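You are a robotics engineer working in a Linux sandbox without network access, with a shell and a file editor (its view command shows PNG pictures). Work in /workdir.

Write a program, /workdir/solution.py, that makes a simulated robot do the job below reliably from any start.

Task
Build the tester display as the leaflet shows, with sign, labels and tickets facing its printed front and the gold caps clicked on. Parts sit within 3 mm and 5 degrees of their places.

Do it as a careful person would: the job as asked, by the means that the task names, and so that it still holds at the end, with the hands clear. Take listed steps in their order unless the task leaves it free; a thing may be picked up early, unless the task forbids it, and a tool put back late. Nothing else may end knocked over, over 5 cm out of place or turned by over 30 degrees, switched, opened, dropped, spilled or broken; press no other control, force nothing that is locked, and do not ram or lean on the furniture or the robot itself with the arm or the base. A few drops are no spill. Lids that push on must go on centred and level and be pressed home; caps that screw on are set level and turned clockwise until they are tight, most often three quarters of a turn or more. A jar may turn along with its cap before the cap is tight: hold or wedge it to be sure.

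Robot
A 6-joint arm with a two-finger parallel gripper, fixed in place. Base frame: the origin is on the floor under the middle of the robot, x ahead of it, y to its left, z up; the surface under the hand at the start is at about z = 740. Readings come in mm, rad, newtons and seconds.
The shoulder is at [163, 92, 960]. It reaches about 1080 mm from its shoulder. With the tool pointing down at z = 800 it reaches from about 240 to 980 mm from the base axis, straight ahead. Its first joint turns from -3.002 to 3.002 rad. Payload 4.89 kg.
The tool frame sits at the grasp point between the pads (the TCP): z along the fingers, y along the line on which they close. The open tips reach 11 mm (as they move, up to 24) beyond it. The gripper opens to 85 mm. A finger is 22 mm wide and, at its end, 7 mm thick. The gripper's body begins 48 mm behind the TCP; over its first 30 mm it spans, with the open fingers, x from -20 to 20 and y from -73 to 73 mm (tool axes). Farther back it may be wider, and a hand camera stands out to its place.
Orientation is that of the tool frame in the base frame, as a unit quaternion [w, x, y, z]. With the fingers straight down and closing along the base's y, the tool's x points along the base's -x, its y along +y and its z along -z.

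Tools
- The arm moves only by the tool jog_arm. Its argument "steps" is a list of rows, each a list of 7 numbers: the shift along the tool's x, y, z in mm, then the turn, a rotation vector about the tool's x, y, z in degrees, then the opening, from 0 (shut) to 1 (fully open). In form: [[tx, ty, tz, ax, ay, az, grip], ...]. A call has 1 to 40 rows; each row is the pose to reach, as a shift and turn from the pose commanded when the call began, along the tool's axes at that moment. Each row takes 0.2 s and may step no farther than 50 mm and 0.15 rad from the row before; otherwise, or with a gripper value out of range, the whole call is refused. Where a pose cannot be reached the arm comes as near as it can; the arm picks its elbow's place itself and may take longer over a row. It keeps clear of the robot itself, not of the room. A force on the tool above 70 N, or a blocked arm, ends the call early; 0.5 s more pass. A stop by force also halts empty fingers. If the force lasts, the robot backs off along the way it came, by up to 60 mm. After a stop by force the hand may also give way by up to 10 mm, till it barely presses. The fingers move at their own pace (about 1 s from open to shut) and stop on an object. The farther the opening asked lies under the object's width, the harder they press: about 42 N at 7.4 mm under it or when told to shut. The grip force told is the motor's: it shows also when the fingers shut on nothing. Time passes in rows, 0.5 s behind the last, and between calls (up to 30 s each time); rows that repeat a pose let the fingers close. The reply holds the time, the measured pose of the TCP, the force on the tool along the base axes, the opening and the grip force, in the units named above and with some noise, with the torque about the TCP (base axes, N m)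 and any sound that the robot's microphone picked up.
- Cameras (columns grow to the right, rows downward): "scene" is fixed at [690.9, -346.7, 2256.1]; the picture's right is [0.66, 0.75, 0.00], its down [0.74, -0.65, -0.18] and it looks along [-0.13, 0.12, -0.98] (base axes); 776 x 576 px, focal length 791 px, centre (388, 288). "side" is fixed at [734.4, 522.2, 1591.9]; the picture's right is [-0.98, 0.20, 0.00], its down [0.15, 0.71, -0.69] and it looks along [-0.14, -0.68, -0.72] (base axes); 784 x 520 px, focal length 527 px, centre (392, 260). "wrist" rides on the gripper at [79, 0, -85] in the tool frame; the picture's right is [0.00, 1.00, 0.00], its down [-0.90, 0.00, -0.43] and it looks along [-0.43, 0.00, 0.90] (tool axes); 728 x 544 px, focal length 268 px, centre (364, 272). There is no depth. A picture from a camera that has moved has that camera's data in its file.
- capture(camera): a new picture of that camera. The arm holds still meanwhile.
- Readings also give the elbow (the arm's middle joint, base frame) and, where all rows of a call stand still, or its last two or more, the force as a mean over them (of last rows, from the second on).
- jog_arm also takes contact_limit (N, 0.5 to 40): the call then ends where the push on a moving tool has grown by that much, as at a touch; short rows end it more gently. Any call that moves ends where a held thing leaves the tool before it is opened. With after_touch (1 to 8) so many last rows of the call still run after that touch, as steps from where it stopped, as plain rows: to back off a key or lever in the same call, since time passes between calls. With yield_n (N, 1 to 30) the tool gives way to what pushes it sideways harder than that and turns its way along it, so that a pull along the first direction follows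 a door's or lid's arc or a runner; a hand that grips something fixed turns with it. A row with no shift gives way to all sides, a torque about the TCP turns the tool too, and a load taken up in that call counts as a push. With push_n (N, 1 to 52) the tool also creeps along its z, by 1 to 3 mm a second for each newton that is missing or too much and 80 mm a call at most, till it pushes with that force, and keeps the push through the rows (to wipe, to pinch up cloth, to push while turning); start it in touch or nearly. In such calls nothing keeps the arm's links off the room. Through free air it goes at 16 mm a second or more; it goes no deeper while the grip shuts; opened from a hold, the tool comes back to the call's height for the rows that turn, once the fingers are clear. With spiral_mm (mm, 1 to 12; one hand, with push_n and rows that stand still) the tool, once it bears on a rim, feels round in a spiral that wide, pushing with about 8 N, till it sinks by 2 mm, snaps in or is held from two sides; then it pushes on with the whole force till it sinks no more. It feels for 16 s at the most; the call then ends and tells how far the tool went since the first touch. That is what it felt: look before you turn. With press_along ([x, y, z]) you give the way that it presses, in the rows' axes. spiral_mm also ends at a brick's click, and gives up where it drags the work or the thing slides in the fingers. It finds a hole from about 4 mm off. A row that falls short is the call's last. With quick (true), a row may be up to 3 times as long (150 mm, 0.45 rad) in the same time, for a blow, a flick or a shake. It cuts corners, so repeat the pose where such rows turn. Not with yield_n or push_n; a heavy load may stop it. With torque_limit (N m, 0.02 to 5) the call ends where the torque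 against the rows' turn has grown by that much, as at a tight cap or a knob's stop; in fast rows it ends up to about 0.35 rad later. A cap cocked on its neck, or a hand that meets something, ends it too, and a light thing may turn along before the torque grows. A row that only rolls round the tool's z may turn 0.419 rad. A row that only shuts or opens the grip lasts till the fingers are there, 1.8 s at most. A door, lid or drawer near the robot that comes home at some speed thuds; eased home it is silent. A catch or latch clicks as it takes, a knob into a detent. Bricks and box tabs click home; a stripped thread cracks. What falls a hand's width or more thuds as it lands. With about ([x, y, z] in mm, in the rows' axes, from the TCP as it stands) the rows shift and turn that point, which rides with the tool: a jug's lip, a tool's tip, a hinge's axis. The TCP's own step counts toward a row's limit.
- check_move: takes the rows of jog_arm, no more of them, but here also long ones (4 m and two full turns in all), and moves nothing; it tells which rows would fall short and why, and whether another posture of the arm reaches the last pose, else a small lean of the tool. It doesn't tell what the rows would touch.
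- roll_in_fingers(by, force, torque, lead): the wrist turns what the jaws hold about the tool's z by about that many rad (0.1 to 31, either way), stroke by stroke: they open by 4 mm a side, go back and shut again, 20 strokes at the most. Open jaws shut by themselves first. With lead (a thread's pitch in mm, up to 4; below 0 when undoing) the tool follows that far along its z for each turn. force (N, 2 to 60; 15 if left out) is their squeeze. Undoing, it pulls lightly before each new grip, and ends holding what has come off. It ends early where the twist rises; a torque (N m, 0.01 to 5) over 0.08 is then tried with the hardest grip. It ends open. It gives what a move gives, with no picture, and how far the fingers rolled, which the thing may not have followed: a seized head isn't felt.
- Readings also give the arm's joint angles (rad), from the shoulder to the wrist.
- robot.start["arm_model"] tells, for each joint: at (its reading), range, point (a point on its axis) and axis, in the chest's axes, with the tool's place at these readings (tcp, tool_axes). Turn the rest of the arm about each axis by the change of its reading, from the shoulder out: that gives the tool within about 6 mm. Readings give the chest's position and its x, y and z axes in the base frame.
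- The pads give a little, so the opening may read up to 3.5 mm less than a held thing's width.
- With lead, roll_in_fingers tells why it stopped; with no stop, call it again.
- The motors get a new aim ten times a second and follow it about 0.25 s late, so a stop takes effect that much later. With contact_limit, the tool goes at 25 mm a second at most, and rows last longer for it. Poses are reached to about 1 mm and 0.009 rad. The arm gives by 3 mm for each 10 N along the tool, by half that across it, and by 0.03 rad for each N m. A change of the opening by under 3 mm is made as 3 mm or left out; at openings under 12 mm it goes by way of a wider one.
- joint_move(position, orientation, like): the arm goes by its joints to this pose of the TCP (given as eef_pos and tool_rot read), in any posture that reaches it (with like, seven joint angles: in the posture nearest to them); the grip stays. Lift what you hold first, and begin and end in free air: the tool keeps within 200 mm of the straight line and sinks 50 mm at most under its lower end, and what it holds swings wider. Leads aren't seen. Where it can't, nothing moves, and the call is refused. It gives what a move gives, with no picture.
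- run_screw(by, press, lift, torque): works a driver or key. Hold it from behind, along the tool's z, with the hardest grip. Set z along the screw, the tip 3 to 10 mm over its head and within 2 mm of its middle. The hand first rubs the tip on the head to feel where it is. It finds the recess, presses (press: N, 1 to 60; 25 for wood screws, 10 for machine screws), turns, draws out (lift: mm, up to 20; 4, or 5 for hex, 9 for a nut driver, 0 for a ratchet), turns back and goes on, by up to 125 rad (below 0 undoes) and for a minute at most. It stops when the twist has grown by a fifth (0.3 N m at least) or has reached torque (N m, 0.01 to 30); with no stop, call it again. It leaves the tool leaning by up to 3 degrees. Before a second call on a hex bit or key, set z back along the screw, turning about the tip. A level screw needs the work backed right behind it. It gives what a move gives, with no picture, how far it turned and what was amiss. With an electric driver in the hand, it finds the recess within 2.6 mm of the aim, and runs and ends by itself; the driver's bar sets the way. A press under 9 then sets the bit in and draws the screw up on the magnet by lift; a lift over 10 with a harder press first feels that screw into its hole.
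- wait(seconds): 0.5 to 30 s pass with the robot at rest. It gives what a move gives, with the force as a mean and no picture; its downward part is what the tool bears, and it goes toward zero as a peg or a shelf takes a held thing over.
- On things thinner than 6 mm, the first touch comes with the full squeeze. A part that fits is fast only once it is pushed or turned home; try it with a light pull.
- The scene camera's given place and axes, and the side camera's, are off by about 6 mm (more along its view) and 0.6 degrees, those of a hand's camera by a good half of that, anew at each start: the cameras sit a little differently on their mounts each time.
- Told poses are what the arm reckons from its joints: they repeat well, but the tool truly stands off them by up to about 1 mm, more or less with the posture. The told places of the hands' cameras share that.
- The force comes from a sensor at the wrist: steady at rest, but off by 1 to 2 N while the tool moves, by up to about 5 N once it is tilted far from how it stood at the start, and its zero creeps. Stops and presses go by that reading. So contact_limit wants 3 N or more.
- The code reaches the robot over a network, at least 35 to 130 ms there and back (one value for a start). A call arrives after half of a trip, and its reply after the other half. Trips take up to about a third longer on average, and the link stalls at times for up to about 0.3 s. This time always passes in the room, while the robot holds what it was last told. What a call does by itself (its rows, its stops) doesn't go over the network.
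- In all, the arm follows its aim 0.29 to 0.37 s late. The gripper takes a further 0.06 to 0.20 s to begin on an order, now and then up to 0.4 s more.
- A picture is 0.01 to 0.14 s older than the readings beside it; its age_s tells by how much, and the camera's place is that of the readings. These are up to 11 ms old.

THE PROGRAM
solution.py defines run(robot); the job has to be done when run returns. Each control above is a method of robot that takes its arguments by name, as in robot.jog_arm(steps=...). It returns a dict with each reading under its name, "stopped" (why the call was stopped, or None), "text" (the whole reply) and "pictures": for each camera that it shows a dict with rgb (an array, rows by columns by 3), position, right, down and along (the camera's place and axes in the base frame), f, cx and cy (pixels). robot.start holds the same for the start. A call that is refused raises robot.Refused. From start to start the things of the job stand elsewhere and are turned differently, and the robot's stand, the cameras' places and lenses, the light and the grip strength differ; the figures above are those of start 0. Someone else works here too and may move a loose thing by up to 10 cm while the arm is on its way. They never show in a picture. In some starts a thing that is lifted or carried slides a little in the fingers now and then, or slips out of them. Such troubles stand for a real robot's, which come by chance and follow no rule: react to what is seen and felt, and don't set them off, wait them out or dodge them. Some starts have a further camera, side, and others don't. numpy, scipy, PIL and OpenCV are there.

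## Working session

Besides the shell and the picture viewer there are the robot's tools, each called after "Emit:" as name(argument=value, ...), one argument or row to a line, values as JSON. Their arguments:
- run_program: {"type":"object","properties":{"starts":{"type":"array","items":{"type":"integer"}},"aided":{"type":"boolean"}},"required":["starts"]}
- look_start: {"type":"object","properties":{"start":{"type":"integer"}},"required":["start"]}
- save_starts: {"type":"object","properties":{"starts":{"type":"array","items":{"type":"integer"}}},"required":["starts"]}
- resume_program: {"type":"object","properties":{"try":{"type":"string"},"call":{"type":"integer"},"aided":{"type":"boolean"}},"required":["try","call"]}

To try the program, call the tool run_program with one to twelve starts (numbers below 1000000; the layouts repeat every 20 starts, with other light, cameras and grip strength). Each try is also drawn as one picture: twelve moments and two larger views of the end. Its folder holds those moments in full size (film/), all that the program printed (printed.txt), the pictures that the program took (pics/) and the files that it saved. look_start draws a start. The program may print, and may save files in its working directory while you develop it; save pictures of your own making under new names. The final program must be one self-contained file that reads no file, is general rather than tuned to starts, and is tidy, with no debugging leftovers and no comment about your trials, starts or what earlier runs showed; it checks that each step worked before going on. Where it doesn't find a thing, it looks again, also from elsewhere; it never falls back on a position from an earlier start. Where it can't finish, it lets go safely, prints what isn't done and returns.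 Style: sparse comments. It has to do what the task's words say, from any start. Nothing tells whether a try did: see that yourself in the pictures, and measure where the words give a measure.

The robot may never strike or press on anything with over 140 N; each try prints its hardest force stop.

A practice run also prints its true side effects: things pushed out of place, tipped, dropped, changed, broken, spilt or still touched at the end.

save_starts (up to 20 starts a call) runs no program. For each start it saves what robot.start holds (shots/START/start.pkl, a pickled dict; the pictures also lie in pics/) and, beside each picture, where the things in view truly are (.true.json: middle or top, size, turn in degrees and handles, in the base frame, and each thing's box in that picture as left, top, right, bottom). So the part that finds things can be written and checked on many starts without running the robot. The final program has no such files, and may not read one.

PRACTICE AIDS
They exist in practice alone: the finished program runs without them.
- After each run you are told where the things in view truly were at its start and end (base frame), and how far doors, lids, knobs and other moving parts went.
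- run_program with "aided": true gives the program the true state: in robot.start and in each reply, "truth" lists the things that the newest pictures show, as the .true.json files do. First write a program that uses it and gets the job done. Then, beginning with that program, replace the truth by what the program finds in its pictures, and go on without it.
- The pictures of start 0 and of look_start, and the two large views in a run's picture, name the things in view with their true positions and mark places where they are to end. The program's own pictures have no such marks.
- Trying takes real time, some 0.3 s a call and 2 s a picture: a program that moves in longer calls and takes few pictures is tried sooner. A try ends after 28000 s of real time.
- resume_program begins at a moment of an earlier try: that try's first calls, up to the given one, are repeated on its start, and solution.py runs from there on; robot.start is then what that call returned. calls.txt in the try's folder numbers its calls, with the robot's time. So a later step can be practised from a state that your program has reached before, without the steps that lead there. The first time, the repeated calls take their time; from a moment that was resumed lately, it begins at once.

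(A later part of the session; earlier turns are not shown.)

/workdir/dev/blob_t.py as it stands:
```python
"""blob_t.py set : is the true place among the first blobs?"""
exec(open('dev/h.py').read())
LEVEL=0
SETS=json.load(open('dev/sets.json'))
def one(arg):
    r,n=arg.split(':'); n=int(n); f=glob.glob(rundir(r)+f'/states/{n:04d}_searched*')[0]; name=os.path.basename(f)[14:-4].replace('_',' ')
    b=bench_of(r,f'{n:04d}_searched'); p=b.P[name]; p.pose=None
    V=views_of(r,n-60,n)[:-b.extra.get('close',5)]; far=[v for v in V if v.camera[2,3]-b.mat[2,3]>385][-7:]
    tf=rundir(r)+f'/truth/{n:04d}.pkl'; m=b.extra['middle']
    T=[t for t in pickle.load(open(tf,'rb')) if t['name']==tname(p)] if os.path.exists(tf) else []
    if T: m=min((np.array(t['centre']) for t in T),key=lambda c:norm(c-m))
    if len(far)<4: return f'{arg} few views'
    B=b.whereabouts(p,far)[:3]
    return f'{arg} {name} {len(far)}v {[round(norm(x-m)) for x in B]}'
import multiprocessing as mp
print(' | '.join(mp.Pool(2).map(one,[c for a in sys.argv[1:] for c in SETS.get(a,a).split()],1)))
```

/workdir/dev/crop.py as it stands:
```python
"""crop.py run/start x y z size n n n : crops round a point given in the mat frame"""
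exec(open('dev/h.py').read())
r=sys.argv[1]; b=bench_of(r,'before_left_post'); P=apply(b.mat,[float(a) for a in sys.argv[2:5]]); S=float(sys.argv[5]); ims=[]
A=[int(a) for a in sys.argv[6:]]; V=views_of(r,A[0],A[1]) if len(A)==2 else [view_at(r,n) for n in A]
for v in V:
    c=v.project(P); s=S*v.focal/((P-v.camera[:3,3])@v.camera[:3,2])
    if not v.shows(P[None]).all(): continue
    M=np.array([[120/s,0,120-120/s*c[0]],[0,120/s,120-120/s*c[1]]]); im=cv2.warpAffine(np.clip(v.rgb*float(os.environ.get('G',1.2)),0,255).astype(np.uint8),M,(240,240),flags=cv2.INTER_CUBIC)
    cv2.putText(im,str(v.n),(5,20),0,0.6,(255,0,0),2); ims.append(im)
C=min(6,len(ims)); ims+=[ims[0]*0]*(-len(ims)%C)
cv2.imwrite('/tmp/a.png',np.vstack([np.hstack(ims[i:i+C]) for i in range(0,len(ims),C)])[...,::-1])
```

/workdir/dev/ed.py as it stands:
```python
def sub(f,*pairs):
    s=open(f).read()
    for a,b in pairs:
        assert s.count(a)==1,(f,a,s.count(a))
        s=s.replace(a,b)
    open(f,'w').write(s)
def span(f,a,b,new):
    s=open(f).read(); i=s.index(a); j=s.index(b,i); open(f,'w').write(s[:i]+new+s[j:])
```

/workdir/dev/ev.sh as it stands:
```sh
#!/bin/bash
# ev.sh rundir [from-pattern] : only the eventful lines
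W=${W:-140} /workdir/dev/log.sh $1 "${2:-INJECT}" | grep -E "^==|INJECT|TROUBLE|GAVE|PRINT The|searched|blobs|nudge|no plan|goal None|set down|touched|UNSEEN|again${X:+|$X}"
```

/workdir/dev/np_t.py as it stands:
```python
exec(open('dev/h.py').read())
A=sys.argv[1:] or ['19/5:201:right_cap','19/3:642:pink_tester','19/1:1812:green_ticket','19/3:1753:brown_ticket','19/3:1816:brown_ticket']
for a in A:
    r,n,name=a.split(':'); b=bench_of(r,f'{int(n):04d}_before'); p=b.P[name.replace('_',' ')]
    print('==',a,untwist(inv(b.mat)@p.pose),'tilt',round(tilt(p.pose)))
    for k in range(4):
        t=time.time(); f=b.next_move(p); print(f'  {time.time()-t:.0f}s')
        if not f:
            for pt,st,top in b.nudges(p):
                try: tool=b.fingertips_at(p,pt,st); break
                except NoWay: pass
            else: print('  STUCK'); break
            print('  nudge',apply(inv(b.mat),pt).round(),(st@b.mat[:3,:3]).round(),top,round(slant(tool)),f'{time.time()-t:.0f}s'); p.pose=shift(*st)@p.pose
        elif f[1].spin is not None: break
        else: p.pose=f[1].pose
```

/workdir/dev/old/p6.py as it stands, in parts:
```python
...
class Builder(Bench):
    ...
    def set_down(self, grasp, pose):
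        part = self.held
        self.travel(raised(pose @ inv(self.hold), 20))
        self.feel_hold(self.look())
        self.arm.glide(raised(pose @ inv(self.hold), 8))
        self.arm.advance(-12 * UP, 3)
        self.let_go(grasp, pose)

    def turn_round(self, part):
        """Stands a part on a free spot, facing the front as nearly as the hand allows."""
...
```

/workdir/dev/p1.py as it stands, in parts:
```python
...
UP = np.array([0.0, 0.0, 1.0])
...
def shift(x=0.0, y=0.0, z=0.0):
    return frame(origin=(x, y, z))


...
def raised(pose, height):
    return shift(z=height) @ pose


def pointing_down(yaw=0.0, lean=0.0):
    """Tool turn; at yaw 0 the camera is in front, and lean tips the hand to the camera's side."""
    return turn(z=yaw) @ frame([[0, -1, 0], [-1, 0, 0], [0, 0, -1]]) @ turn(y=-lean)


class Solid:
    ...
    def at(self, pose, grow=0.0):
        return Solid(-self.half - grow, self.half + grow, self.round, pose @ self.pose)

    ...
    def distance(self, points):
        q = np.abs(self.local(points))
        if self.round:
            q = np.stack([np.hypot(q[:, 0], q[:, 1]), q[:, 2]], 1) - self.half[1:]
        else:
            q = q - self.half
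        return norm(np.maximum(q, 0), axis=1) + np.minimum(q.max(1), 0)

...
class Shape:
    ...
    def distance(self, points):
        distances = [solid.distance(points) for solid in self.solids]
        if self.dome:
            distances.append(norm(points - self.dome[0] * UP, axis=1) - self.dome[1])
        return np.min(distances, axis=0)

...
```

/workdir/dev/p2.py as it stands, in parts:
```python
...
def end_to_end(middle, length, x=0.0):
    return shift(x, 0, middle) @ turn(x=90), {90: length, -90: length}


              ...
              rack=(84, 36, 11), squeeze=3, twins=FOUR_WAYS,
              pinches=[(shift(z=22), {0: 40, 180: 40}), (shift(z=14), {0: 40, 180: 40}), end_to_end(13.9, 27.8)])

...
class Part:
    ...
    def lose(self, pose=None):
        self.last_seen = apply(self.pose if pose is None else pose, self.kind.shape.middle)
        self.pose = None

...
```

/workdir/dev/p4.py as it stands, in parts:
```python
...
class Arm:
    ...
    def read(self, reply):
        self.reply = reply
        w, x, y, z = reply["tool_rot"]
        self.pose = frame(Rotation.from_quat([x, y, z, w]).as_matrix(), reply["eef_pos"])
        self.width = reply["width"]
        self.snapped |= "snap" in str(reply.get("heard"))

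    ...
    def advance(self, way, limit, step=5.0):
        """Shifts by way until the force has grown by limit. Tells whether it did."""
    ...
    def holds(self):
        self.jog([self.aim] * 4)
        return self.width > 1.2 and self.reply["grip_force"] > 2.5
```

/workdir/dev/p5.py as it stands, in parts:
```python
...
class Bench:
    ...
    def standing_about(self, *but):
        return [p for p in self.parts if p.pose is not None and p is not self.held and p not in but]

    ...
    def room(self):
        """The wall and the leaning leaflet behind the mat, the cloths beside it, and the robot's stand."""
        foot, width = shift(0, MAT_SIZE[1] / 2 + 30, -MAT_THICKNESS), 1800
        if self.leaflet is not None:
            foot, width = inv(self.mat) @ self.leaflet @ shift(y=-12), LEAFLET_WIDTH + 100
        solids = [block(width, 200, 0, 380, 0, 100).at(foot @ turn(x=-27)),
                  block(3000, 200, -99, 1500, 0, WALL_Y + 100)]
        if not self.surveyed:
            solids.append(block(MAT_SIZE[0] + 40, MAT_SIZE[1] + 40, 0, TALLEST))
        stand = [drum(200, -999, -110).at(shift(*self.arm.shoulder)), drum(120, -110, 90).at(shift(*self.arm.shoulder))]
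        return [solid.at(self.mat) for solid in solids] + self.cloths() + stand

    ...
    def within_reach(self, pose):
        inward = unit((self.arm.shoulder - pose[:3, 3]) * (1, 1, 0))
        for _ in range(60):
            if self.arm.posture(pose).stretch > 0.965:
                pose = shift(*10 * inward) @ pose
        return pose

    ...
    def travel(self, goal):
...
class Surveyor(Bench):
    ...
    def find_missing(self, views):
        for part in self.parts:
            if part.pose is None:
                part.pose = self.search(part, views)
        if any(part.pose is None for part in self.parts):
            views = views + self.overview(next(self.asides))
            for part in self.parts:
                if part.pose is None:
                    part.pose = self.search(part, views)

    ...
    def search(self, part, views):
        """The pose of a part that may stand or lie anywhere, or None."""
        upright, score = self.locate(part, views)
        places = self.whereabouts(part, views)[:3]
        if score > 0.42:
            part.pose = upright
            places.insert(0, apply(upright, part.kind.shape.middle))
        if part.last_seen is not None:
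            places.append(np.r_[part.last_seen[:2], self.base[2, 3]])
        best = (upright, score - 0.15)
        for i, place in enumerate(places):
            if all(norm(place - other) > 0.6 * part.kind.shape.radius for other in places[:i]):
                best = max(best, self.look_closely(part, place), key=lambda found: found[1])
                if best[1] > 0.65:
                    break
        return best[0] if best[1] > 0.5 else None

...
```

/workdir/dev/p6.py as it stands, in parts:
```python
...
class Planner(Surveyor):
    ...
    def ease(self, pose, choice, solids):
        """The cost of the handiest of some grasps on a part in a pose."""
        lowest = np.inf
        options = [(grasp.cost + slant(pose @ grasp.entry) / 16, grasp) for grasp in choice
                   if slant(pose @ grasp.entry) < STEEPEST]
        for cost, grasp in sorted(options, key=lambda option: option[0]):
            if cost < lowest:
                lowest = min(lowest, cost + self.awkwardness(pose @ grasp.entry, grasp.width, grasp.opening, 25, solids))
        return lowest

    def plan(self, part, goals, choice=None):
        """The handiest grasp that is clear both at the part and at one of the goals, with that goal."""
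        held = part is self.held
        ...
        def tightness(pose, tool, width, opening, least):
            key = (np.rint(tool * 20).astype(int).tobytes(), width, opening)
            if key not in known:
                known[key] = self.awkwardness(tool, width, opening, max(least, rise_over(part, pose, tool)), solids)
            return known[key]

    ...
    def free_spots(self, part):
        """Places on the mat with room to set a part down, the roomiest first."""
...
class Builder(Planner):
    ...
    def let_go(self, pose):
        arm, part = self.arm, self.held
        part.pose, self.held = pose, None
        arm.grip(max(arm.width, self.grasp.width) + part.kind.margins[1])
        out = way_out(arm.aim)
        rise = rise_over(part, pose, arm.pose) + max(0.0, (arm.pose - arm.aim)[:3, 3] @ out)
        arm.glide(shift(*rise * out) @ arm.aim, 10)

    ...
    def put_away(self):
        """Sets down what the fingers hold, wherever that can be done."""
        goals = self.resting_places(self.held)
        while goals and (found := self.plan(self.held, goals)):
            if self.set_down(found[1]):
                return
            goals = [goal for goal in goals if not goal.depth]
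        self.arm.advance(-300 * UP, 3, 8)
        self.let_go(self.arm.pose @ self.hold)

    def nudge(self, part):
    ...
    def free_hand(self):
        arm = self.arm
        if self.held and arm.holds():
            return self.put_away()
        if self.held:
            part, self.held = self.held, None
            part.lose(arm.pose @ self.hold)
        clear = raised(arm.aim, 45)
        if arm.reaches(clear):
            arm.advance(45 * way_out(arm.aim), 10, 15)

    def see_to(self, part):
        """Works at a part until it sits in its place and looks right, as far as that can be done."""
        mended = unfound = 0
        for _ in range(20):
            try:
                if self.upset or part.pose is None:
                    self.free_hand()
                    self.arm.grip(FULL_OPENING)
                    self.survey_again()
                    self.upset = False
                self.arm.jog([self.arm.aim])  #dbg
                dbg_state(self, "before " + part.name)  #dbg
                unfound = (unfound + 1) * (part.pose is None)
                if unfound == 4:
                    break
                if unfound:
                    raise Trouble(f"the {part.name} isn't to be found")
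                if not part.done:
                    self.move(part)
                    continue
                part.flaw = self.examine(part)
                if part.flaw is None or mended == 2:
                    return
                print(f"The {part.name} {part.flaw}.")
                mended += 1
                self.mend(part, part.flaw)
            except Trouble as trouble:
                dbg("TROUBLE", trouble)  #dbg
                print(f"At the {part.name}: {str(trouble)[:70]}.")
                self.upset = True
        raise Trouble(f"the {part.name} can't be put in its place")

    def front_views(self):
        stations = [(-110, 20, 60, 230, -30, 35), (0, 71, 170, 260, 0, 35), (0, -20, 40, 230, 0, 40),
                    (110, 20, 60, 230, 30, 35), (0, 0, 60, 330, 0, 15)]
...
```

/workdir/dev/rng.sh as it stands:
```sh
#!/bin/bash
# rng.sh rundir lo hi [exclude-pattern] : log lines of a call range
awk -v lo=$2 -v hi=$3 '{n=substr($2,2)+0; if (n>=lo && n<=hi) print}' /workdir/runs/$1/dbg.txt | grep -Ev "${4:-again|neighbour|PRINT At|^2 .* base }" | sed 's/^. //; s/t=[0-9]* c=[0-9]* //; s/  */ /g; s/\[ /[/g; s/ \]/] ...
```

View /tmp/a.png

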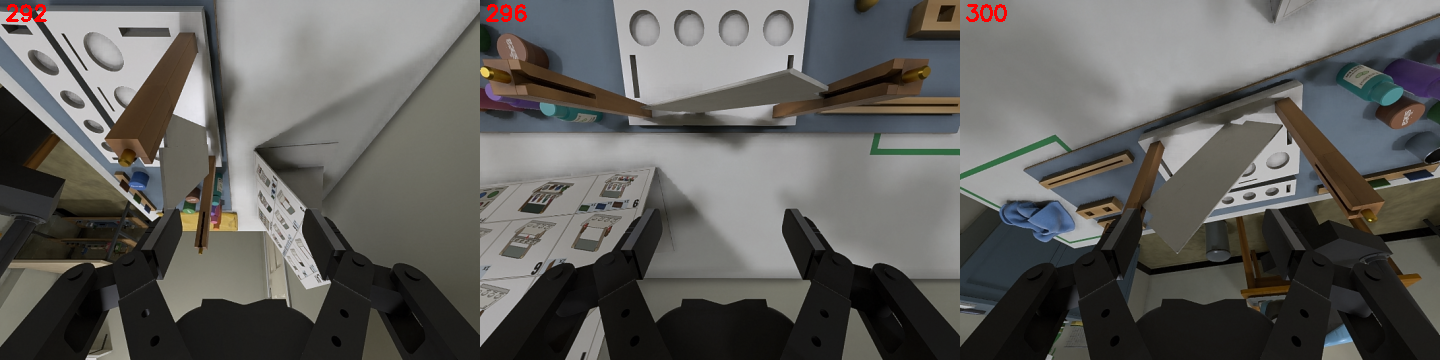

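```bash
cd /workdir; export OMP_NUM_THREADS=1 OPENBLAS_NUM_THREADS=1
python3 - <<'E'
exec(open('/workdir/dev/ed.py').read())
sub('dev/p5.py',
('''                if best[1] > 0.65:
                    break
        return best[0] if best[1] > 0.5 else None''','''                if best[1] > 0.66:
                    break
        return best[0] if best[1] > 0.55 else None'''),
('''        best = (upright, score - 0.15)''','''        best = (upright, score - 0.1)'''),
('''        return [solid.at(self.mat) for solid in solids] + self.cloths() + stand''','''        strays = np.array([part.pose[:3, 3] for part in self.standing_about() if part.fallen] + [self.arm.shoulder])
        cloths = [cloth for cloth in self.cloths() if cloth.distance(strays).min() > 60]
        return [solid.at(self.mat) for solid in solids] + cloths + stand'''))
sub('dev/p2.py',("pinches=[(shift(z=22), {0: 40, 180: 40}), (shift(z=14), {0: 40, 180: 40}), end_to_end(13.9, 27.8)]",
"pinches=[(shift(z=z), {0: 40, 180: 40}) for z in (22, 25, 14)] + [end_to_end(13.9, 27.8)]"))
sub('dev/p6.py',
('''            if cost < lowest:
                tool = raised(last[i, j], min(goal.depth / 2, 4) * part.fallen)
                cost += tightness(goal.pose, tool, grasp.width, grasp.width + part.kind.margins[1], goal.depth + 18)
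''','''            if cost < lowest:
                shortfalls = (0, 2.5) if goal.depth and part.fallen else (0,)
                cost += min(4 * short + tightness(goal.pose, raised(last[i, j], short), grasp.width,
                                                  grasp.width + part.kind.margins[1], goal.depth + 18)
                            for short in shortfalls)
'''),
('''        self.arm.advance(-300 * UP, 3, 8)
        self.let_go(self.arm.pose @ self.hold)
''','''        for spot in self.free_spots(self.held)[:1]:
            with contextlib.suppress(NoWay):
                self.travel(self.within_reach(raised(spot, 60 + self.held.kind.shape.height) @ pointing_down()))
        self.arm.advance(-320 * UP, 3, 8)
        self.let_go(self.arm.pose @ self.hold)
'''),
('''        if self.held and arm.holds():
            return self.put_away()
        if self.held:
            part, self.held = self.held, None
            part.lose(arm.pose @ self.hold)
''','''        part = self.held
        if part and arm.holds():
            self.put_away()
            return part.lose()
        if part:
            self.held = None
            part.lose(arm.pose @ self.hold)
'''))
E
python3 dev/np_t.py 20/107:197:left_support 20/119:828:brown_ticket 20/119:803:brown_ticket 19/1:1812:green_ticket 19/3:1753:brown_ticket 19/3:1816:brown_ticket 2>&1 | cut -c1-150
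```

```text
== 20/107:197:left_support [-488.4   -82.68   -1.74   81.99  -59.44   93.84] tilt 86
plan left support width 28 slants 56.68 30.00 yaw 270.00 goal 180 [-124.   87.    8.   -0.    0.  180.] 17.12
  0s
== 20/119:828:brown_ticket [ -20.16 -114.7     1.5   -90.      0.86   -0.86] tilt 90
plan brown ticket width 40 slants 30.00 60.00 yaw 0.00 goal 0 [ 26. -13.  18.   0.  -0.  -0.] 28.43
  0s
== 20/119:803:brown_ticket [199.68 -81.74   1.5   90.    -0.32  -0.32] tilt 90
no plan brown ticket 1
plan brown ticket width 40 slants 0.00 0.00 yaw 0.00 goal None [-20. -86.   1.  90.  -0.  -0.] 45.38
  1s
no plan brown ticket 1
plan brown ticket width 40 slants 52.50 37.50 yaw 0.22 goal None [ 224. -126.    4.   -0.   -0.    0.] 15.39
  1s
plan brown ticket width 40 slants 0.00 0.00 yaw 0.00 goal 0 [ 26. -13.  18.   0.  -0.  -0.] 0.82
  0s
== 19/1:1812:green_ticket [ 66.71 -58.58   1.5  -90.     0.41  -0.41] tilt 90
no plan green ticket 1
plan green ticket width 40 slants 0.00 0.00 yaw 30.00 goal None [287. -32.   2. -88. -23.  23.] 43.86
  1s
plan green ticket width 40 slants 45.00 45.00 yaw 0.00 goal 0 [-102.  -12.   18.    0.   -0.   -0.] 16.37
  1s
== 19/3:1753:brown_ticket [ 36.59 -25.68  27.56 -89.97   2.56  -2.56] tilt 90
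no plan brown ticket 1
plan brown ticket width 40 slants 0.00 0.00 yaw 60.00 goal None [-128. -107.    2.  -81.  -47.   47.] 48.46
  1s
plan brown ticket width 40 slants 60.00 30.00 yaw 0.00 goal 0 [ 25. -12.  18.   0.   0.  -0.] 13.74
  0s
== 19/3:1816:brown_ticket [ 38.45 -31.77  -0.27 -10.71   0.17  -0.51] tilt 11
plan brown ticket width 40 slants 34.29 45.00 yaw 0.00 goal 0 [ 25. -12.  18.   0.   0.  -0.] 18.87
  0s
```

```bash
cd /workdir; export OMP_NUM_THREADS=1 OPENBLAS_NUM_THREADS=1
python3 - <<'E'
exec(open('/workdir/dev/ed.py').read())
sub('dev/p5.py',('''        strays = np.array([part.pose[:3, 3] for part in self.standing_about() if part.fallen] + [self.arm.shoulder])
        cloths = [cloth for cloth in self.cloths() if cloth.distance(strays).min() > 60]
''','''        cloths = [cloth for cloth in self.cloths()
                  if all(cloth.distance(part.pose[None, :3, 3]) > 8 + 50 * part.fallen for part in self.standing_about())]
'''))
sub('dev/p6.py',('''        mended = unfound = 0
''','''        mended, troubles = 0, collections.Counter()
'''),
('''                unfound = (unfound + 1) * (part.pose is None)
                if unfound == 4:
                    break
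                if unfound:
''','''                if part.pose is None:
'''),
('''                self.upset = True
        raise Trouble''','''                self.upset = True
                troubles[str(trouble)] += 1
                if troubles[str(trouble)] == 4:
                    break
        raise Trouble'''))
E
cat > dev/inject3.py <<'E'
MAX_CALLS = 1400
INJECT = {
 120: [("right post", .25), ("left support", .6), ("pink tester", .7), ("purple tester", .25), ("green ticket", .6)],
 124: [("sign", .25), ("right support", .7), ("teal tester", .45), ("blue pot", .5), ("steel cup", .6)],
 128: [("left cap", .55), ("left support", .45), ("orange tester", .55), ("green pot", .65), ("brown ticket", .55)],
 129: [("left post", .7), ("right cap", .3), ("pink tester", .55), ("purple tester", .7), ("brown pot", .35)],
 131: [("sign", .55), ("shelf", .6), ("teal tester", .3), ("orange tester", .7), ("blue ticket", .35)],
 136: [("right cap", .7), ("right support", .3), ("pink tester", .25), ("teal tester", .7), ("steel cup", .3)],
 137: [("right post", .55), ("left support", .75), ("orange tester", .4), ("blue pot", .3), ("green ticket", .25)],
 138: [("sign", .7), ("right support", .55), ("purple tester", .45), ("green pot", .3), ("blue ticket", .7)],
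}
E
INJ=dev/inject3.py dev/build.sh
```

```text
2476 solution.py
```

Emit:
run_program(
  starts=[120,124,128,129,131,136,137,138],
  aided=true,
)

```text
start 120: the program ran to its end; ended at 3235 s after 1408 calls; force stops 0; side effects: none; picture: runs/021_start120/film.png
truly, at the start (base frame, mm): shelf support middle [786.0, 143.0, 796.0], turned -135.0 degrees; grooved post middle [853.0, 75.0, 862.0], turned -135.0 degrees; shelf support middle [744.0, 100.0, 796.0], turned -135.0 degrees; grooved post middle [811.0, 33.0, 862.0], turned -135.0 degrees; display shelf middle [491.0, -184.0, 758.0], turned -134.0 degrees; header sign middle [873.0, -78.0, 797.0], turned -135.0 degrees; pink tester middle [418.0, -522.0, 793.0], turned -127.0 degrees; teal tester middle [510.0, -430.0, 793.0], turned -147.0 degrees; orange tester middle [373.0, -568.0, 793.0], turned -120.0 degrees; purple tester middle [464.0, -476.0, 793.0], turned -141.0 degrees; green cream pot middle [299.0, -414.0, 767.0], turned 32.0 degrees; green name ticket middle [267.0, -327.0, 767.0], turned -135.0 degrees; blue cream pot middle [444.0, -594.0, 762.0], turned 81.0 degrees; blue name ticket middle [213.0, -380.0, 767.0], turned -135.0 degrees; brown cream pot middle [359.0, -474.0, 767.0], turned 76.0 degrees; brown name ticket middle [320.0, -274.0, 767.0], turned -135.0 degrees
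truly, at the end (base frame, mm): shelf support middle [549.0, -345.0, 800.0], turned -135.0 degrees; grooved post middle [744.0, -221.0, 866.0], turned -135.0 degrees; shelf support middle [716.0, -179.0, 800.0], turned -135.0 degrees; grooved post middle [591.0, -373.0, 866.0], turned 44.0 degrees; display shelf middle [633.0, -262.0, 832.0], turned -135.0 degrees; header sign middle [874.0, -79.0, 797.0], turned -135.0 degrees; pink tester middle [691.0, -205.0, 873.0], turned -134.0 degrees; teal tester middle [524.0, -104.0, 793.0], turned -136.0 degrees; orange tester middle [373.0, -568.0, 793.0], turned -120.0 degrees; purple tester middle [464.0, -476.0, 793.0], turned -141.0 degrees; green cream pot middle [299.0, -414.0, 767.0], turned 32.0 degrees; green name ticket middle [267.0, -327.0, 767.0], turned -135.0 degrees; blue cream pot middle [445.0, -595.0, 762.0], turned 80.0 degrees; blue name ticket middle [213.0, -380.0, 767.0], turned -135.0 degrees; brown cream pot middle [359.0, -474.0, 767.0], turned 76.0 degrees; brown name ticket middle [320.0, -274.0, 767.0], turned -135.0 degrees
Not done: the teal tester is not in its place; the orange tester is not in its place; the purple tester is not in its place; the green pot is not in its place; the blue pot is not in its place; the br
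  stopped = self.jog(poses[:count])
  File "solution.py", line 1084, in jog
    self.read(self.robot.jog_arm(steps=rows, **options))
              ~~~~~~~~~~~~~~~~~~^^^^^^^^^^^^^^^^^^^^^^^
  File "solution.py", line 2401, in call
    raise RuntimeError("too many calls")
RuntimeError: too many calls

start 124: the program ran to its end; ended at 618 s after 281 calls; force stops 0; side effects: none; picture: runs/021_start124/film.png
truly, at the start (base frame, mm): shelf support middle [892.0, -34.0, 796.0], turned -135.0 degrees; grooved post middle [960.0, -101.0, 862.0], turned -135.0 degrees; shelf support middle [850.0, -77.0, 796.0], turned -135.0 degrees; grooved post middle [917.0, -144.0, 862.0], turned -135.0 degrees; display shelf middle [621.0, -285.0, 758.0], turned -129.0 degrees; header sign middle [979.0, -255.0, 797.0], turned -135.0 degrees; pink tester middle [525.0, -699.0, 793.0], turned -127.0 degrees; teal tester middle [600.0, -608.0, 793.0], turned -101.0 degrees; orange tester middle [479.0, -745.0, 793.0], turned -120.0 degrees; purple tester middle [570.0, -653.0, 793.0], turned -141.0 degrees; green cream pot middle [433.0, -656.0, 767.0], turned -128.0 degrees; green name ticket middle [373.0, -504.0, 767.0], turned -135.0 degrees; blue cream pot middle [665.0, -651.0, 763.0], turned -78.0 degrees; blue name ticket middle [319.0, -557.0, 767.0], turned -135.0 degrees; brown cream pot middle [489.0, -600.0, 767.0], turned -129.0 degrees; brown name ticket middle [426.0, -451.0, 767.0], turned -135.0 degrees
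truly, at the end (base frame, mm): shelf support middle [892.0, -34.0, 796.0], turned -135.0 degrees; grooved post middle [850.0, -398.0, 866.0], turned -135.0 degrees; shelf support middle [850.0, -77.0, 796.0], turned -135.0 degrees; grooved post middle [697.0, -549.0, 866.0], turned 45.0 degrees; display shelf middle [621.0, -285.0, 758.0], turned -129.0 degrees; header sign middle [957.0, -235.0, 762.0], turned -135.0 degrees; pink tester middle [525.0, -699.0, 793.0], turned -127.0 degrees; teal tester middle [600.0, -608.0, 793.0], turned -101.0 degrees; orange tester middle [479.0, -745.0, 793.0], turned -120.0 degrees; purple tester middle [570.0, -653.0, 793.0], turned -141.0 degrees; green cream pot middle [433.0, -656.0, 767.0], turned -128.0 degrees; green name ticket middle [373.0, -504.0, 767.0], turned -135.0 degrees; blue cream pot middle [665.0, -651.0, 763.0], turned -78.0 degrees; blue name ticket middle [319.0, -557.0, 767.0], turned -135.0 degrees; brown cream pot middle [489.0, -600.0, 767.0], turned -129.0 degrees; brown name ticket middle [426.0, -451.0, 767.0], turned -135.0 degrees
Not done: the left cap hasn't clicked; the right cap is not in its place; the left support is not in its place; the right support is not in its place; the shelf is not in its place; the pink tester is
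  File "solution.py", line 2252, in see_to
    self.mend(part, part.flaw)
    ~~~~~~~~~^^^^^^^^^^^^^^^^^
  File "solution.py", line 2205, in mend
    sign = self.part_of(SIGN)
  File "solution.py", line 1183, in part_of
    return next(part for part in self.parts if part.kind is kind)
StopIteration

start 128: the program ran to its end; ended at 2432 s after 1449 calls; force stops 0; side effects: none; picture: runs/021_start128/film.png
truly, at the start (base frame, mm): shelf support middle [963.0, 107.0, 796.0], turned -135.0 degrees; grooved post middle [1030.0, 40.0, 862.0], turned -135.0 degrees; shelf support middle [921.0, 65.0, 796.0], turned -135.0 degrees; grooved post middle [988.0, -2.0, 862.0], turned -135.0 degrees; display shelf middle [661.0, -190.0, 758.0], turned -144.0 degrees; header sign middle [1050.0, -113.0, 797.0], turned -135.0 degrees; pink tester middle [595.0, -557.0, 793.0], turned -127.0 degrees; teal tester middle [687.0, -465.0, 793.0], turned -147.0 degrees; orange tester middle [534.0, -602.0, 793.0], turned -153.0 degrees; purple tester middle [641.0, -511.0, 793.0], turned -141.0 degrees; green cream pot middle [470.0, -424.0, 767.0], turned -124.0 degrees; green name ticket middle [443.0, -363.0, 767.0], turned -135.0 degrees; blue cream pot middle [410.0, -478.0, 767.0], turned -104.0 degrees; blue name ticket middle [390.0, -416.0, 767.0], turned -135.0 degrees; brown cream pot middle [579.0, -421.0, 767.0], turned -33.0 degrees; brown name ticket middle [496.0, -310.0, 767.0], turned -135.0 degrees
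truly, at the end (base frame, mm): shelf support middle [892.0, -214.0, 800.0], turned -135.0 degrees; grooved post middle [768.0, -409.0, 866.0], turned 45.0 degrees; shelf support middle [725.0, -381.0, 800.0], turned -135.0 degrees; grooved post middle [920.0, -256.0, 866.0], turned -135.0 degrees; display shelf middle [809.0, -297.0, 832.0], turned -135.0 degrees; header sign middle [845.0, -333.0, 951.0], turned -135.0 degrees; pink tester middle [866.0, -241.0, 873.0], turned -137.0 degrees; teal tester middle [828.0, -278.0, 873.0], turned -136.0 degrees; orange tester middle [791.0, -316.0, 873.0], turned -134.0 degrees; purple tester middle [751.0, -354.0, 873.0], turned -135.0 degrees; green cream pot middle [832.0, -185.0, 785.0], turned -134.0 degrees; green name ticket middle [807.0, -159.0, 781.0], turned -135.0 degrees; blue cream pot middle [787.0, -231.0, 785.0], turned -135.0 degrees; blue name ticket middle [390.0, -416.0, 767.0], turned 45.0 degrees; brown cream pot middle [742.0, -276.0, 785.0], turned -135.0 degrees; brown name ticket middle [496.0, -310.0, 767.0], turned -135.0 degrees
Not done: the blue ticket is not in its place; the brown ticket is not in its place.
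~^^^^^^^^^^^^^^^^^^^^^^^^^^^^^^^^^^
  File "solution.py", line 1084, in jog
    self.read(self.robot.jog_arm(steps=rows, **options))
              ~~~~~~~~~~~~~~~~~~^^^^^^^^^^^^^^^^^^^^^^^
  File "solution.py", line 2401, in call
    raise RuntimeError("too many calls")
RuntimeError: too many calls

start 129: the program ran to its end; ended at 2943 s after 1201 calls; force stops 0; side effects: none; picture: runs/021_start129/film.png
truly, at the start (base frame, mm): shelf support middle [963.0, 107.0, 796.0], turned -135.0 degrees; grooved post middle [1030.0, 40.0, 862.0], turned -135.0 degrees; shelf support middle [921.0, 65.0, 796.0], turned -135.0 degrees; grooved post middle [988.0, -2.0, 862.0], turned -135.0 degrees; display shelf middle [706.0, -152.0, 758.0], turned 53.0 degrees; header sign middle [1049.0, -114.0, 797.0], turned -135.0 degrees; pink tester middle [579.0, -547.0, 793.0], turned 122.0 degrees; teal tester middle [687.0, -465.0, 793.0], turned -147.0 degrees; orange tester middle [549.0, -603.0, 793.0], turned -120.0 degrees; purple tester middle [641.0, -511.0, 793.0], turned -141.0 degrees; green cream pot middle [471.0, -420.0, 767.0], turned 153.0 degrees; green name ticket middle [443.0, -363.0, 767.0], turned -135.0 degrees; blue cream pot middle [600.0, -369.0, 767.0], turned -45.0 degrees; blue name ticket middle [390.0, -416.0, 767.0], turned -135.0 degrees; brown cream pot middle [582.0, -446.0, 767.0], turned 178.0 degrees; brown name ticket middle [496.0, -310.0, 767.0], turned -135.0 degrees
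truly, at the end (base frame, mm): shelf support middle [963.0, 107.0, 796.0], turned -135.0 degrees; grooved post middle [1030.0, 40.0, 862.0], turned -135.0 degrees; shelf support middle [921.0, 65.0, 796.0], turned -135.0 degrees; grooved post middle [988.0, -2.0, 862.0], turned 45.0 degrees; display shelf middle [706.0, -152.0, 758.0], turned 53.0 degrees; header sign middle [1051.0, -115.0, 797.0], turned -135.0 degrees; pink tester middle [579.0, -547.0, 793.0], turned 122.0 degrees; teal tester middle [687.0, -465.0, 793.0], turned -147.0 degrees; orange tester middle [549.0, -603.0, 793.0], turned -120.0 degrees; purple tester middle [641.0, -511.0, 793.0], turned -141.0 degrees; green cream pot middle [471.0, -420.0, 767.0], turned 153.0 degrees; green name ticket middle [443.0, -363.0, 767.0], turned -135.0 degrees; blue cream pot middle [600.0, -369.0, 767.0], turned -45.0 degrees; blue name ticket middle [390.0, -416.0, 767.0], turned -135.0 degrees; brown cream pot middle [582.0, -446.0, 767.0], turned 178.0 degrees; brown name ticket middle [496.0, -310.0, 767.0], turned -135.0 degrees
Stopped: the left post can't be put in its place.
Not done: the left post is not in its place; the right post is not in its place; the sign is not in its place; the left cap is not in its place; the right cap is not in its place; the left support is

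start 131: the program ran to its end; ended at 937 s after 445 calls; force stops 0; side effects: none; picture: runs/021_start131/film.png
truly, at the start (base frame, mm): shelf support middle [786.0, 72.0, 796.0], turned -135.0 degrees; grooved post middle [853.0, 5.0, 862.0], turned -135.0 degrees; shelf support middle [744.0, 30.0, 796.0], turned -135.0 degrees; grooved post middle [811.0, -37.0, 862.0], turned -135.0 degrees; display shelf middle [520.0, -173.0, 758.0], turned 47.0 degrees; header sign middle [873.0, -149.0, 797.0], turned -135.0 degrees; pink tester middle [419.0, -593.0, 793.0], turned -127.0 degrees; teal tester middle [511.0, -501.0, 793.0], turned -147.0 degrees; orange tester middle [373.0, -639.0, 793.0], turned -120.0 degrees; purple tester middle [478.0, -542.0, 793.0], turned 120.0 degrees; green cream pot middle [354.0, -572.0, 767.0], turned -10.0 degrees; green name ticket middle [267.0, -398.0, 767.0], turned -135.0 degrees; blue cream pot middle [436.0, -441.0, 767.0], turned -131.0 degrees; blue name ticket middle [214.0, -451.0, 767.0], turned -135.0 degrees; brown cream pot middle [264.0, -476.0, 767.0], turned 35.0 degrees; brown name ticket middle [320.0, -345.0, 767.0], turned -135.0 degrees
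truly, at the end (base frame, mm): shelf support middle [715.0, -248.0, 800.0], turned -135.0 degrees; grooved post middle [743.0, -292.0, 866.0], turned -134.0 degrees; shelf support middle [548.0, -416.0, 800.0], turned -135.0 degrees; grooved post middle [591.0, -444.0, 866.0], turned 45.0 degrees; display shelf middle [513.0, -184.0, 758.0], turned 47.0 degrees; header sign middle [667.0, -367.0, 951.0], turned -135.0 degrees; pink tester middle [419.0, -593.0, 793.0], turned -127.0 degrees; teal tester middle [511.0, -501.0, 793.0], turned -147.0 degrees; orange tester middle [373.0, -639.0, 793.0], turned -120.0 degrees; purple tester middle [478.0, -542.0, 793.0], turned 120.0 degrees; green cream pot middle [354.0, -572.0, 767.0], turned -10.0 degrees; green name ticket middle [267.0, -398.0, 767.0], turned -135.0 degrees; blue cream pot middle [436.0, -441.0, 767.0], turned -131.0 degrees; blue name ticket middle [214.0, -451.0, 767.0], turned -135.0 degrees; brown cream pot middle [264.0, -476.0, 767.0], turned 35.0 degrees; brown name ticket middle [320.0, -345.0, 767.0], turned -135.0 degrees
Stopped: the shelf can't be put in its place.
Not done: the shelf is not in its place; the pink tester is not in its place; the teal tester is not in its place; the orange tester is not in its place; the purple tester is not in its place; the gre

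start 136: the program ran to its end; ended at 1588 s after 839 calls; force stops 0; side effects: none; picture: runs/021_start136/film.png
truly, at the start (base frame, mm): shelf support middle [822.0, 178.0, 796.0], turned -135.0 degrees; grooved post middle [889.0, 111.0, 862.0], turned -135.0 degrees; shelf support middle [779.0, 136.0, 796.0], turned -135.0 degrees; grooved post middle [846.0, 69.0, 862.0], turned -135.0 degrees; display shelf middle [532.0, -91.0, 758.0], turned -134.0 degrees; header sign middle [908.0, -43.0, 797.0], turned -135.0 degrees; pink tester middle [442.0, -480.0, 793.0], turned 21.0 degrees; teal tester middle [546.0, -395.0, 793.0], turned -147.0 degrees; orange tester middle [408.0, -532.0, 793.0], turned -120.0 degrees; purple tester middle [500.0, -441.0, 793.0], turned -141.0 degrees; green cream pot middle [362.0, -444.0, 767.0], turned -128.0 degrees; green name ticket middle [302.0, -292.0, 767.0], turned -135.0 degrees; blue cream pot middle [450.0, -589.0, 762.0], turned -132.0 degrees; blue name ticket middle [249.0, -345.0, 767.0], turned -135.0 degrees; brown cream pot middle [456.0, -367.0, 767.0], turned 64.0 degrees; brown name ticket middle [355.0, -239.0, 767.0], turned -135.0 degrees
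truly, at the end (base frame, mm): shelf support middle [751.0, -143.0, 800.0], turned -135.0 degrees; grooved post middle [779.0, -186.0, 866.0], turned -135.0 degrees; shelf support middle [584.0, -310.0, 800.0], turned -135.0 degrees; grooved post middle [627.0, -338.0, 866.0], turned 45.0 degrees; display shelf middle [668.0, -227.0, 832.0], turned -135.0 degrees; header sign middle [703.0, -262.0, 951.0], turned -135.0 degrees; pink tester middle [726.0, -170.0, 873.0], turned -137.0 degrees; teal tester middle [687.0, -208.0, 873.0], turned -135.0 degrees; orange tester middle [649.0, -246.0, 873.0], turned -134.0 degrees; purple tester middle [611.0, -284.0, 873.0], turned -135.0 degrees; green cream pot middle [692.0, -114.0, 785.0], turned -135.0 degrees; green name ticket middle [665.0, -88.0, 781.0], turned -135.0 degrees; blue cream pot middle [646.0, -159.0, 785.0], turned -135.0 degrees; blue name ticket middle [621.0, -134.0, 781.0], turned -135.0 degrees; brown cream pot middle [602.0, -205.0, 785.0], turned -135.0 degrees; brown name ticket middle [575.0, -179.0, 781.0], turned -135.0 degrees
The display is built.

start 137: the program ran to its end; ended at 1748 s after 915 calls; force stops 0; side effects: none; picture: runs/021_start137/film.png
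truly, at the start (base frame, mm): shelf support middle [822.0, 107.0, 796.0], turned -135.0 degrees; grooved post middle [889.0, 40.0, 862.0], turned -135.0 degrees; shelf support middle [779.0, 65.0, 796.0], turned -135.0 degrees; grooved post middle [846.0, -2.0, 862.0], turned -135.0 degrees; display shelf middle [532.0, -161.0, 758.0], turned -133.0 degrees; header sign middle [908.0, -113.0, 797.0], turned -135.0 degrees; pink tester middle [463.0, -572.0, 793.0], turned -109.0 degrees; teal tester middle [546.0, -465.0, 793.0], turned -147.0 degrees; orange tester middle [408.0, -603.0, 793.0], turned -120.0 degrees; purple tester middle [500.0, -511.0, 793.0], turned -141.0 degrees; green cream pot middle [338.0, -478.0, 767.0], turned 5.0 degrees; green name ticket middle [302.0, -363.0, 767.0], turned -135.0 degrees; blue cream pot middle [464.0, -386.0, 767.0], turned -57.0 degrees; blue name ticket middle [249.0, -416.0, 767.0], turned -135.0 degrees; brown cream pot middle [429.0, -489.0, 767.0], turned -15.0 degrees; brown name ticket middle [355.0, -310.0, 767.0], turned -135.0 degrees
truly, at the end (base frame, mm): shelf support middle [751.0, -214.0, 800.0], turned 45.0 degrees; grooved post middle [779.0, -257.0, 866.0], turned -135.0 degrees; shelf support middle [584.0, -381.0, 800.0], turned -135.0 degrees; grooved post middle [627.0, -408.0, 866.0], turned 45.0 degrees; display shelf middle [668.0, -297.0, 832.0], turned -135.0 degrees; header sign middle [703.0, -333.0, 951.0], turned -135.0 degrees; pink tester middle [726.0, -241.0, 873.0], turned -135.0 degrees; teal tester middle [688.0, -279.0, 873.0], turned -135.0 degrees; orange tester middle [649.0, -317.0, 873.0], turned -134.0 degrees; purple tester middle [612.0, -355.0, 873.0],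 turned -135.0 degrees; green cream pot middle [692.0, -185.0, 785.0], turned -135.0 degrees; green name ticket middle [665.0, -159.0, 781.0], turned -136.0 degrees; blue cream pot middle [646.0, -230.0, 785.0], turned -135.0 degrees; blue name ticket middle [621.0, -205.0, 781.0], turned -135.0 degrees; brown cream pot middle [602.0, -276.0, 785.0], turned -135.0 degrees; brown name ticket middle [575.0, -249.0, 781.0], turned -135.0 degrees
The display is built.

start 138: the program ran to its end; ended at 1782 s after 968 calls; force stops 0; side effects: none; picture: runs/021_start138/film.png
truly, at the start (base frame, mm): shelf support middle [892.0, -34.0, 796.0], turned -135.0 degrees; grooved post middle [960.0, -101.0, 862.0], turned -135.0 degrees; shelf support middle [850.0, -77.0, 796.0], turned -135.0 degrees; grooved post middle [917.0, -144.0, 862.0], turned -135.0 degrees; display shelf middle [602.0, -303.0, 758.0], turned -134.0 degrees; header sign middle [979.0, -255.0, 797.0], turned -135.0 degrees; pink tester middle [525.0, -699.0, 793.0], turned -127.0 degrees; teal tester middle [616.0, -607.0, 793.0], turned -147.0 degrees; orange tester middle [479.0, -745.0, 793.0], turned -120.0 degrees; purple tester middle [570.0, -653.0, 793.0], turned -141.0 degrees; green cream pot middle [349.0, -587.0, 767.0], turned -65.0 degrees; green name ticket middle [373.0, -504.0, 767.0], turned -135.0 degrees; blue cream pot middle [565.0, -559.0, 767.0], turned -17.0 degrees; blue name ticket middle [319.0, -557.0, 767.0], turned -135.0 degrees; brown cream pot middle [457.0, -673.0, 767.0], turned -114.0 degrees; brown name ticket middle [426.0, -451.0, 767.0], turned -135.0 degrees
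truly, at the end (base frame, mm): shelf support middle [822.0, -355.0, 800.0], turned -135.0 degrees; grooved post middle [849.0, -398.0, 866.0], turned -135.0 degrees; shelf support middle [655.0, -522.0, 800.0], turned 45.0 degrees; grooved post middle [697.0, -550.0, 866.0], turned 45.0 degrees; display shelf middle [739.0, -439.0, 832.0], turned -135.0 degrees; header sign middle [773.0, -474.0, 951.0], turned -135.0 degrees; pink tester middle [796.0, -381.0, 873.0], turned -135.0 degrees; teal tester middle [759.0, -420.0, 873.0], turned -135.0 degrees; orange tester middle [721.0, -459.0, 873.0], turned -134.0 degrees; purple tester middle [682.0, -497.0, 873.0], turned -136.0 degrees; green cream pot middle [762.0, -327.0, 785.0], turned -134.0 degrees; green name ticket middle [737.0, -301.0, 781.0], turned -135.0 degrees; blue cream pot middle [716.0, -372.0, 785.0], turned -135.0 degrees; blue name ticket middle [637.0, -377.0, 763.0], turned -135.0 degrees; brown cream pot middle [672.0, -417.0, 785.0], turned -135.0 degrees; brown name ticket middle [645.0, -391.0, 781.0], turned -135.0 degrees
The display is built.
```

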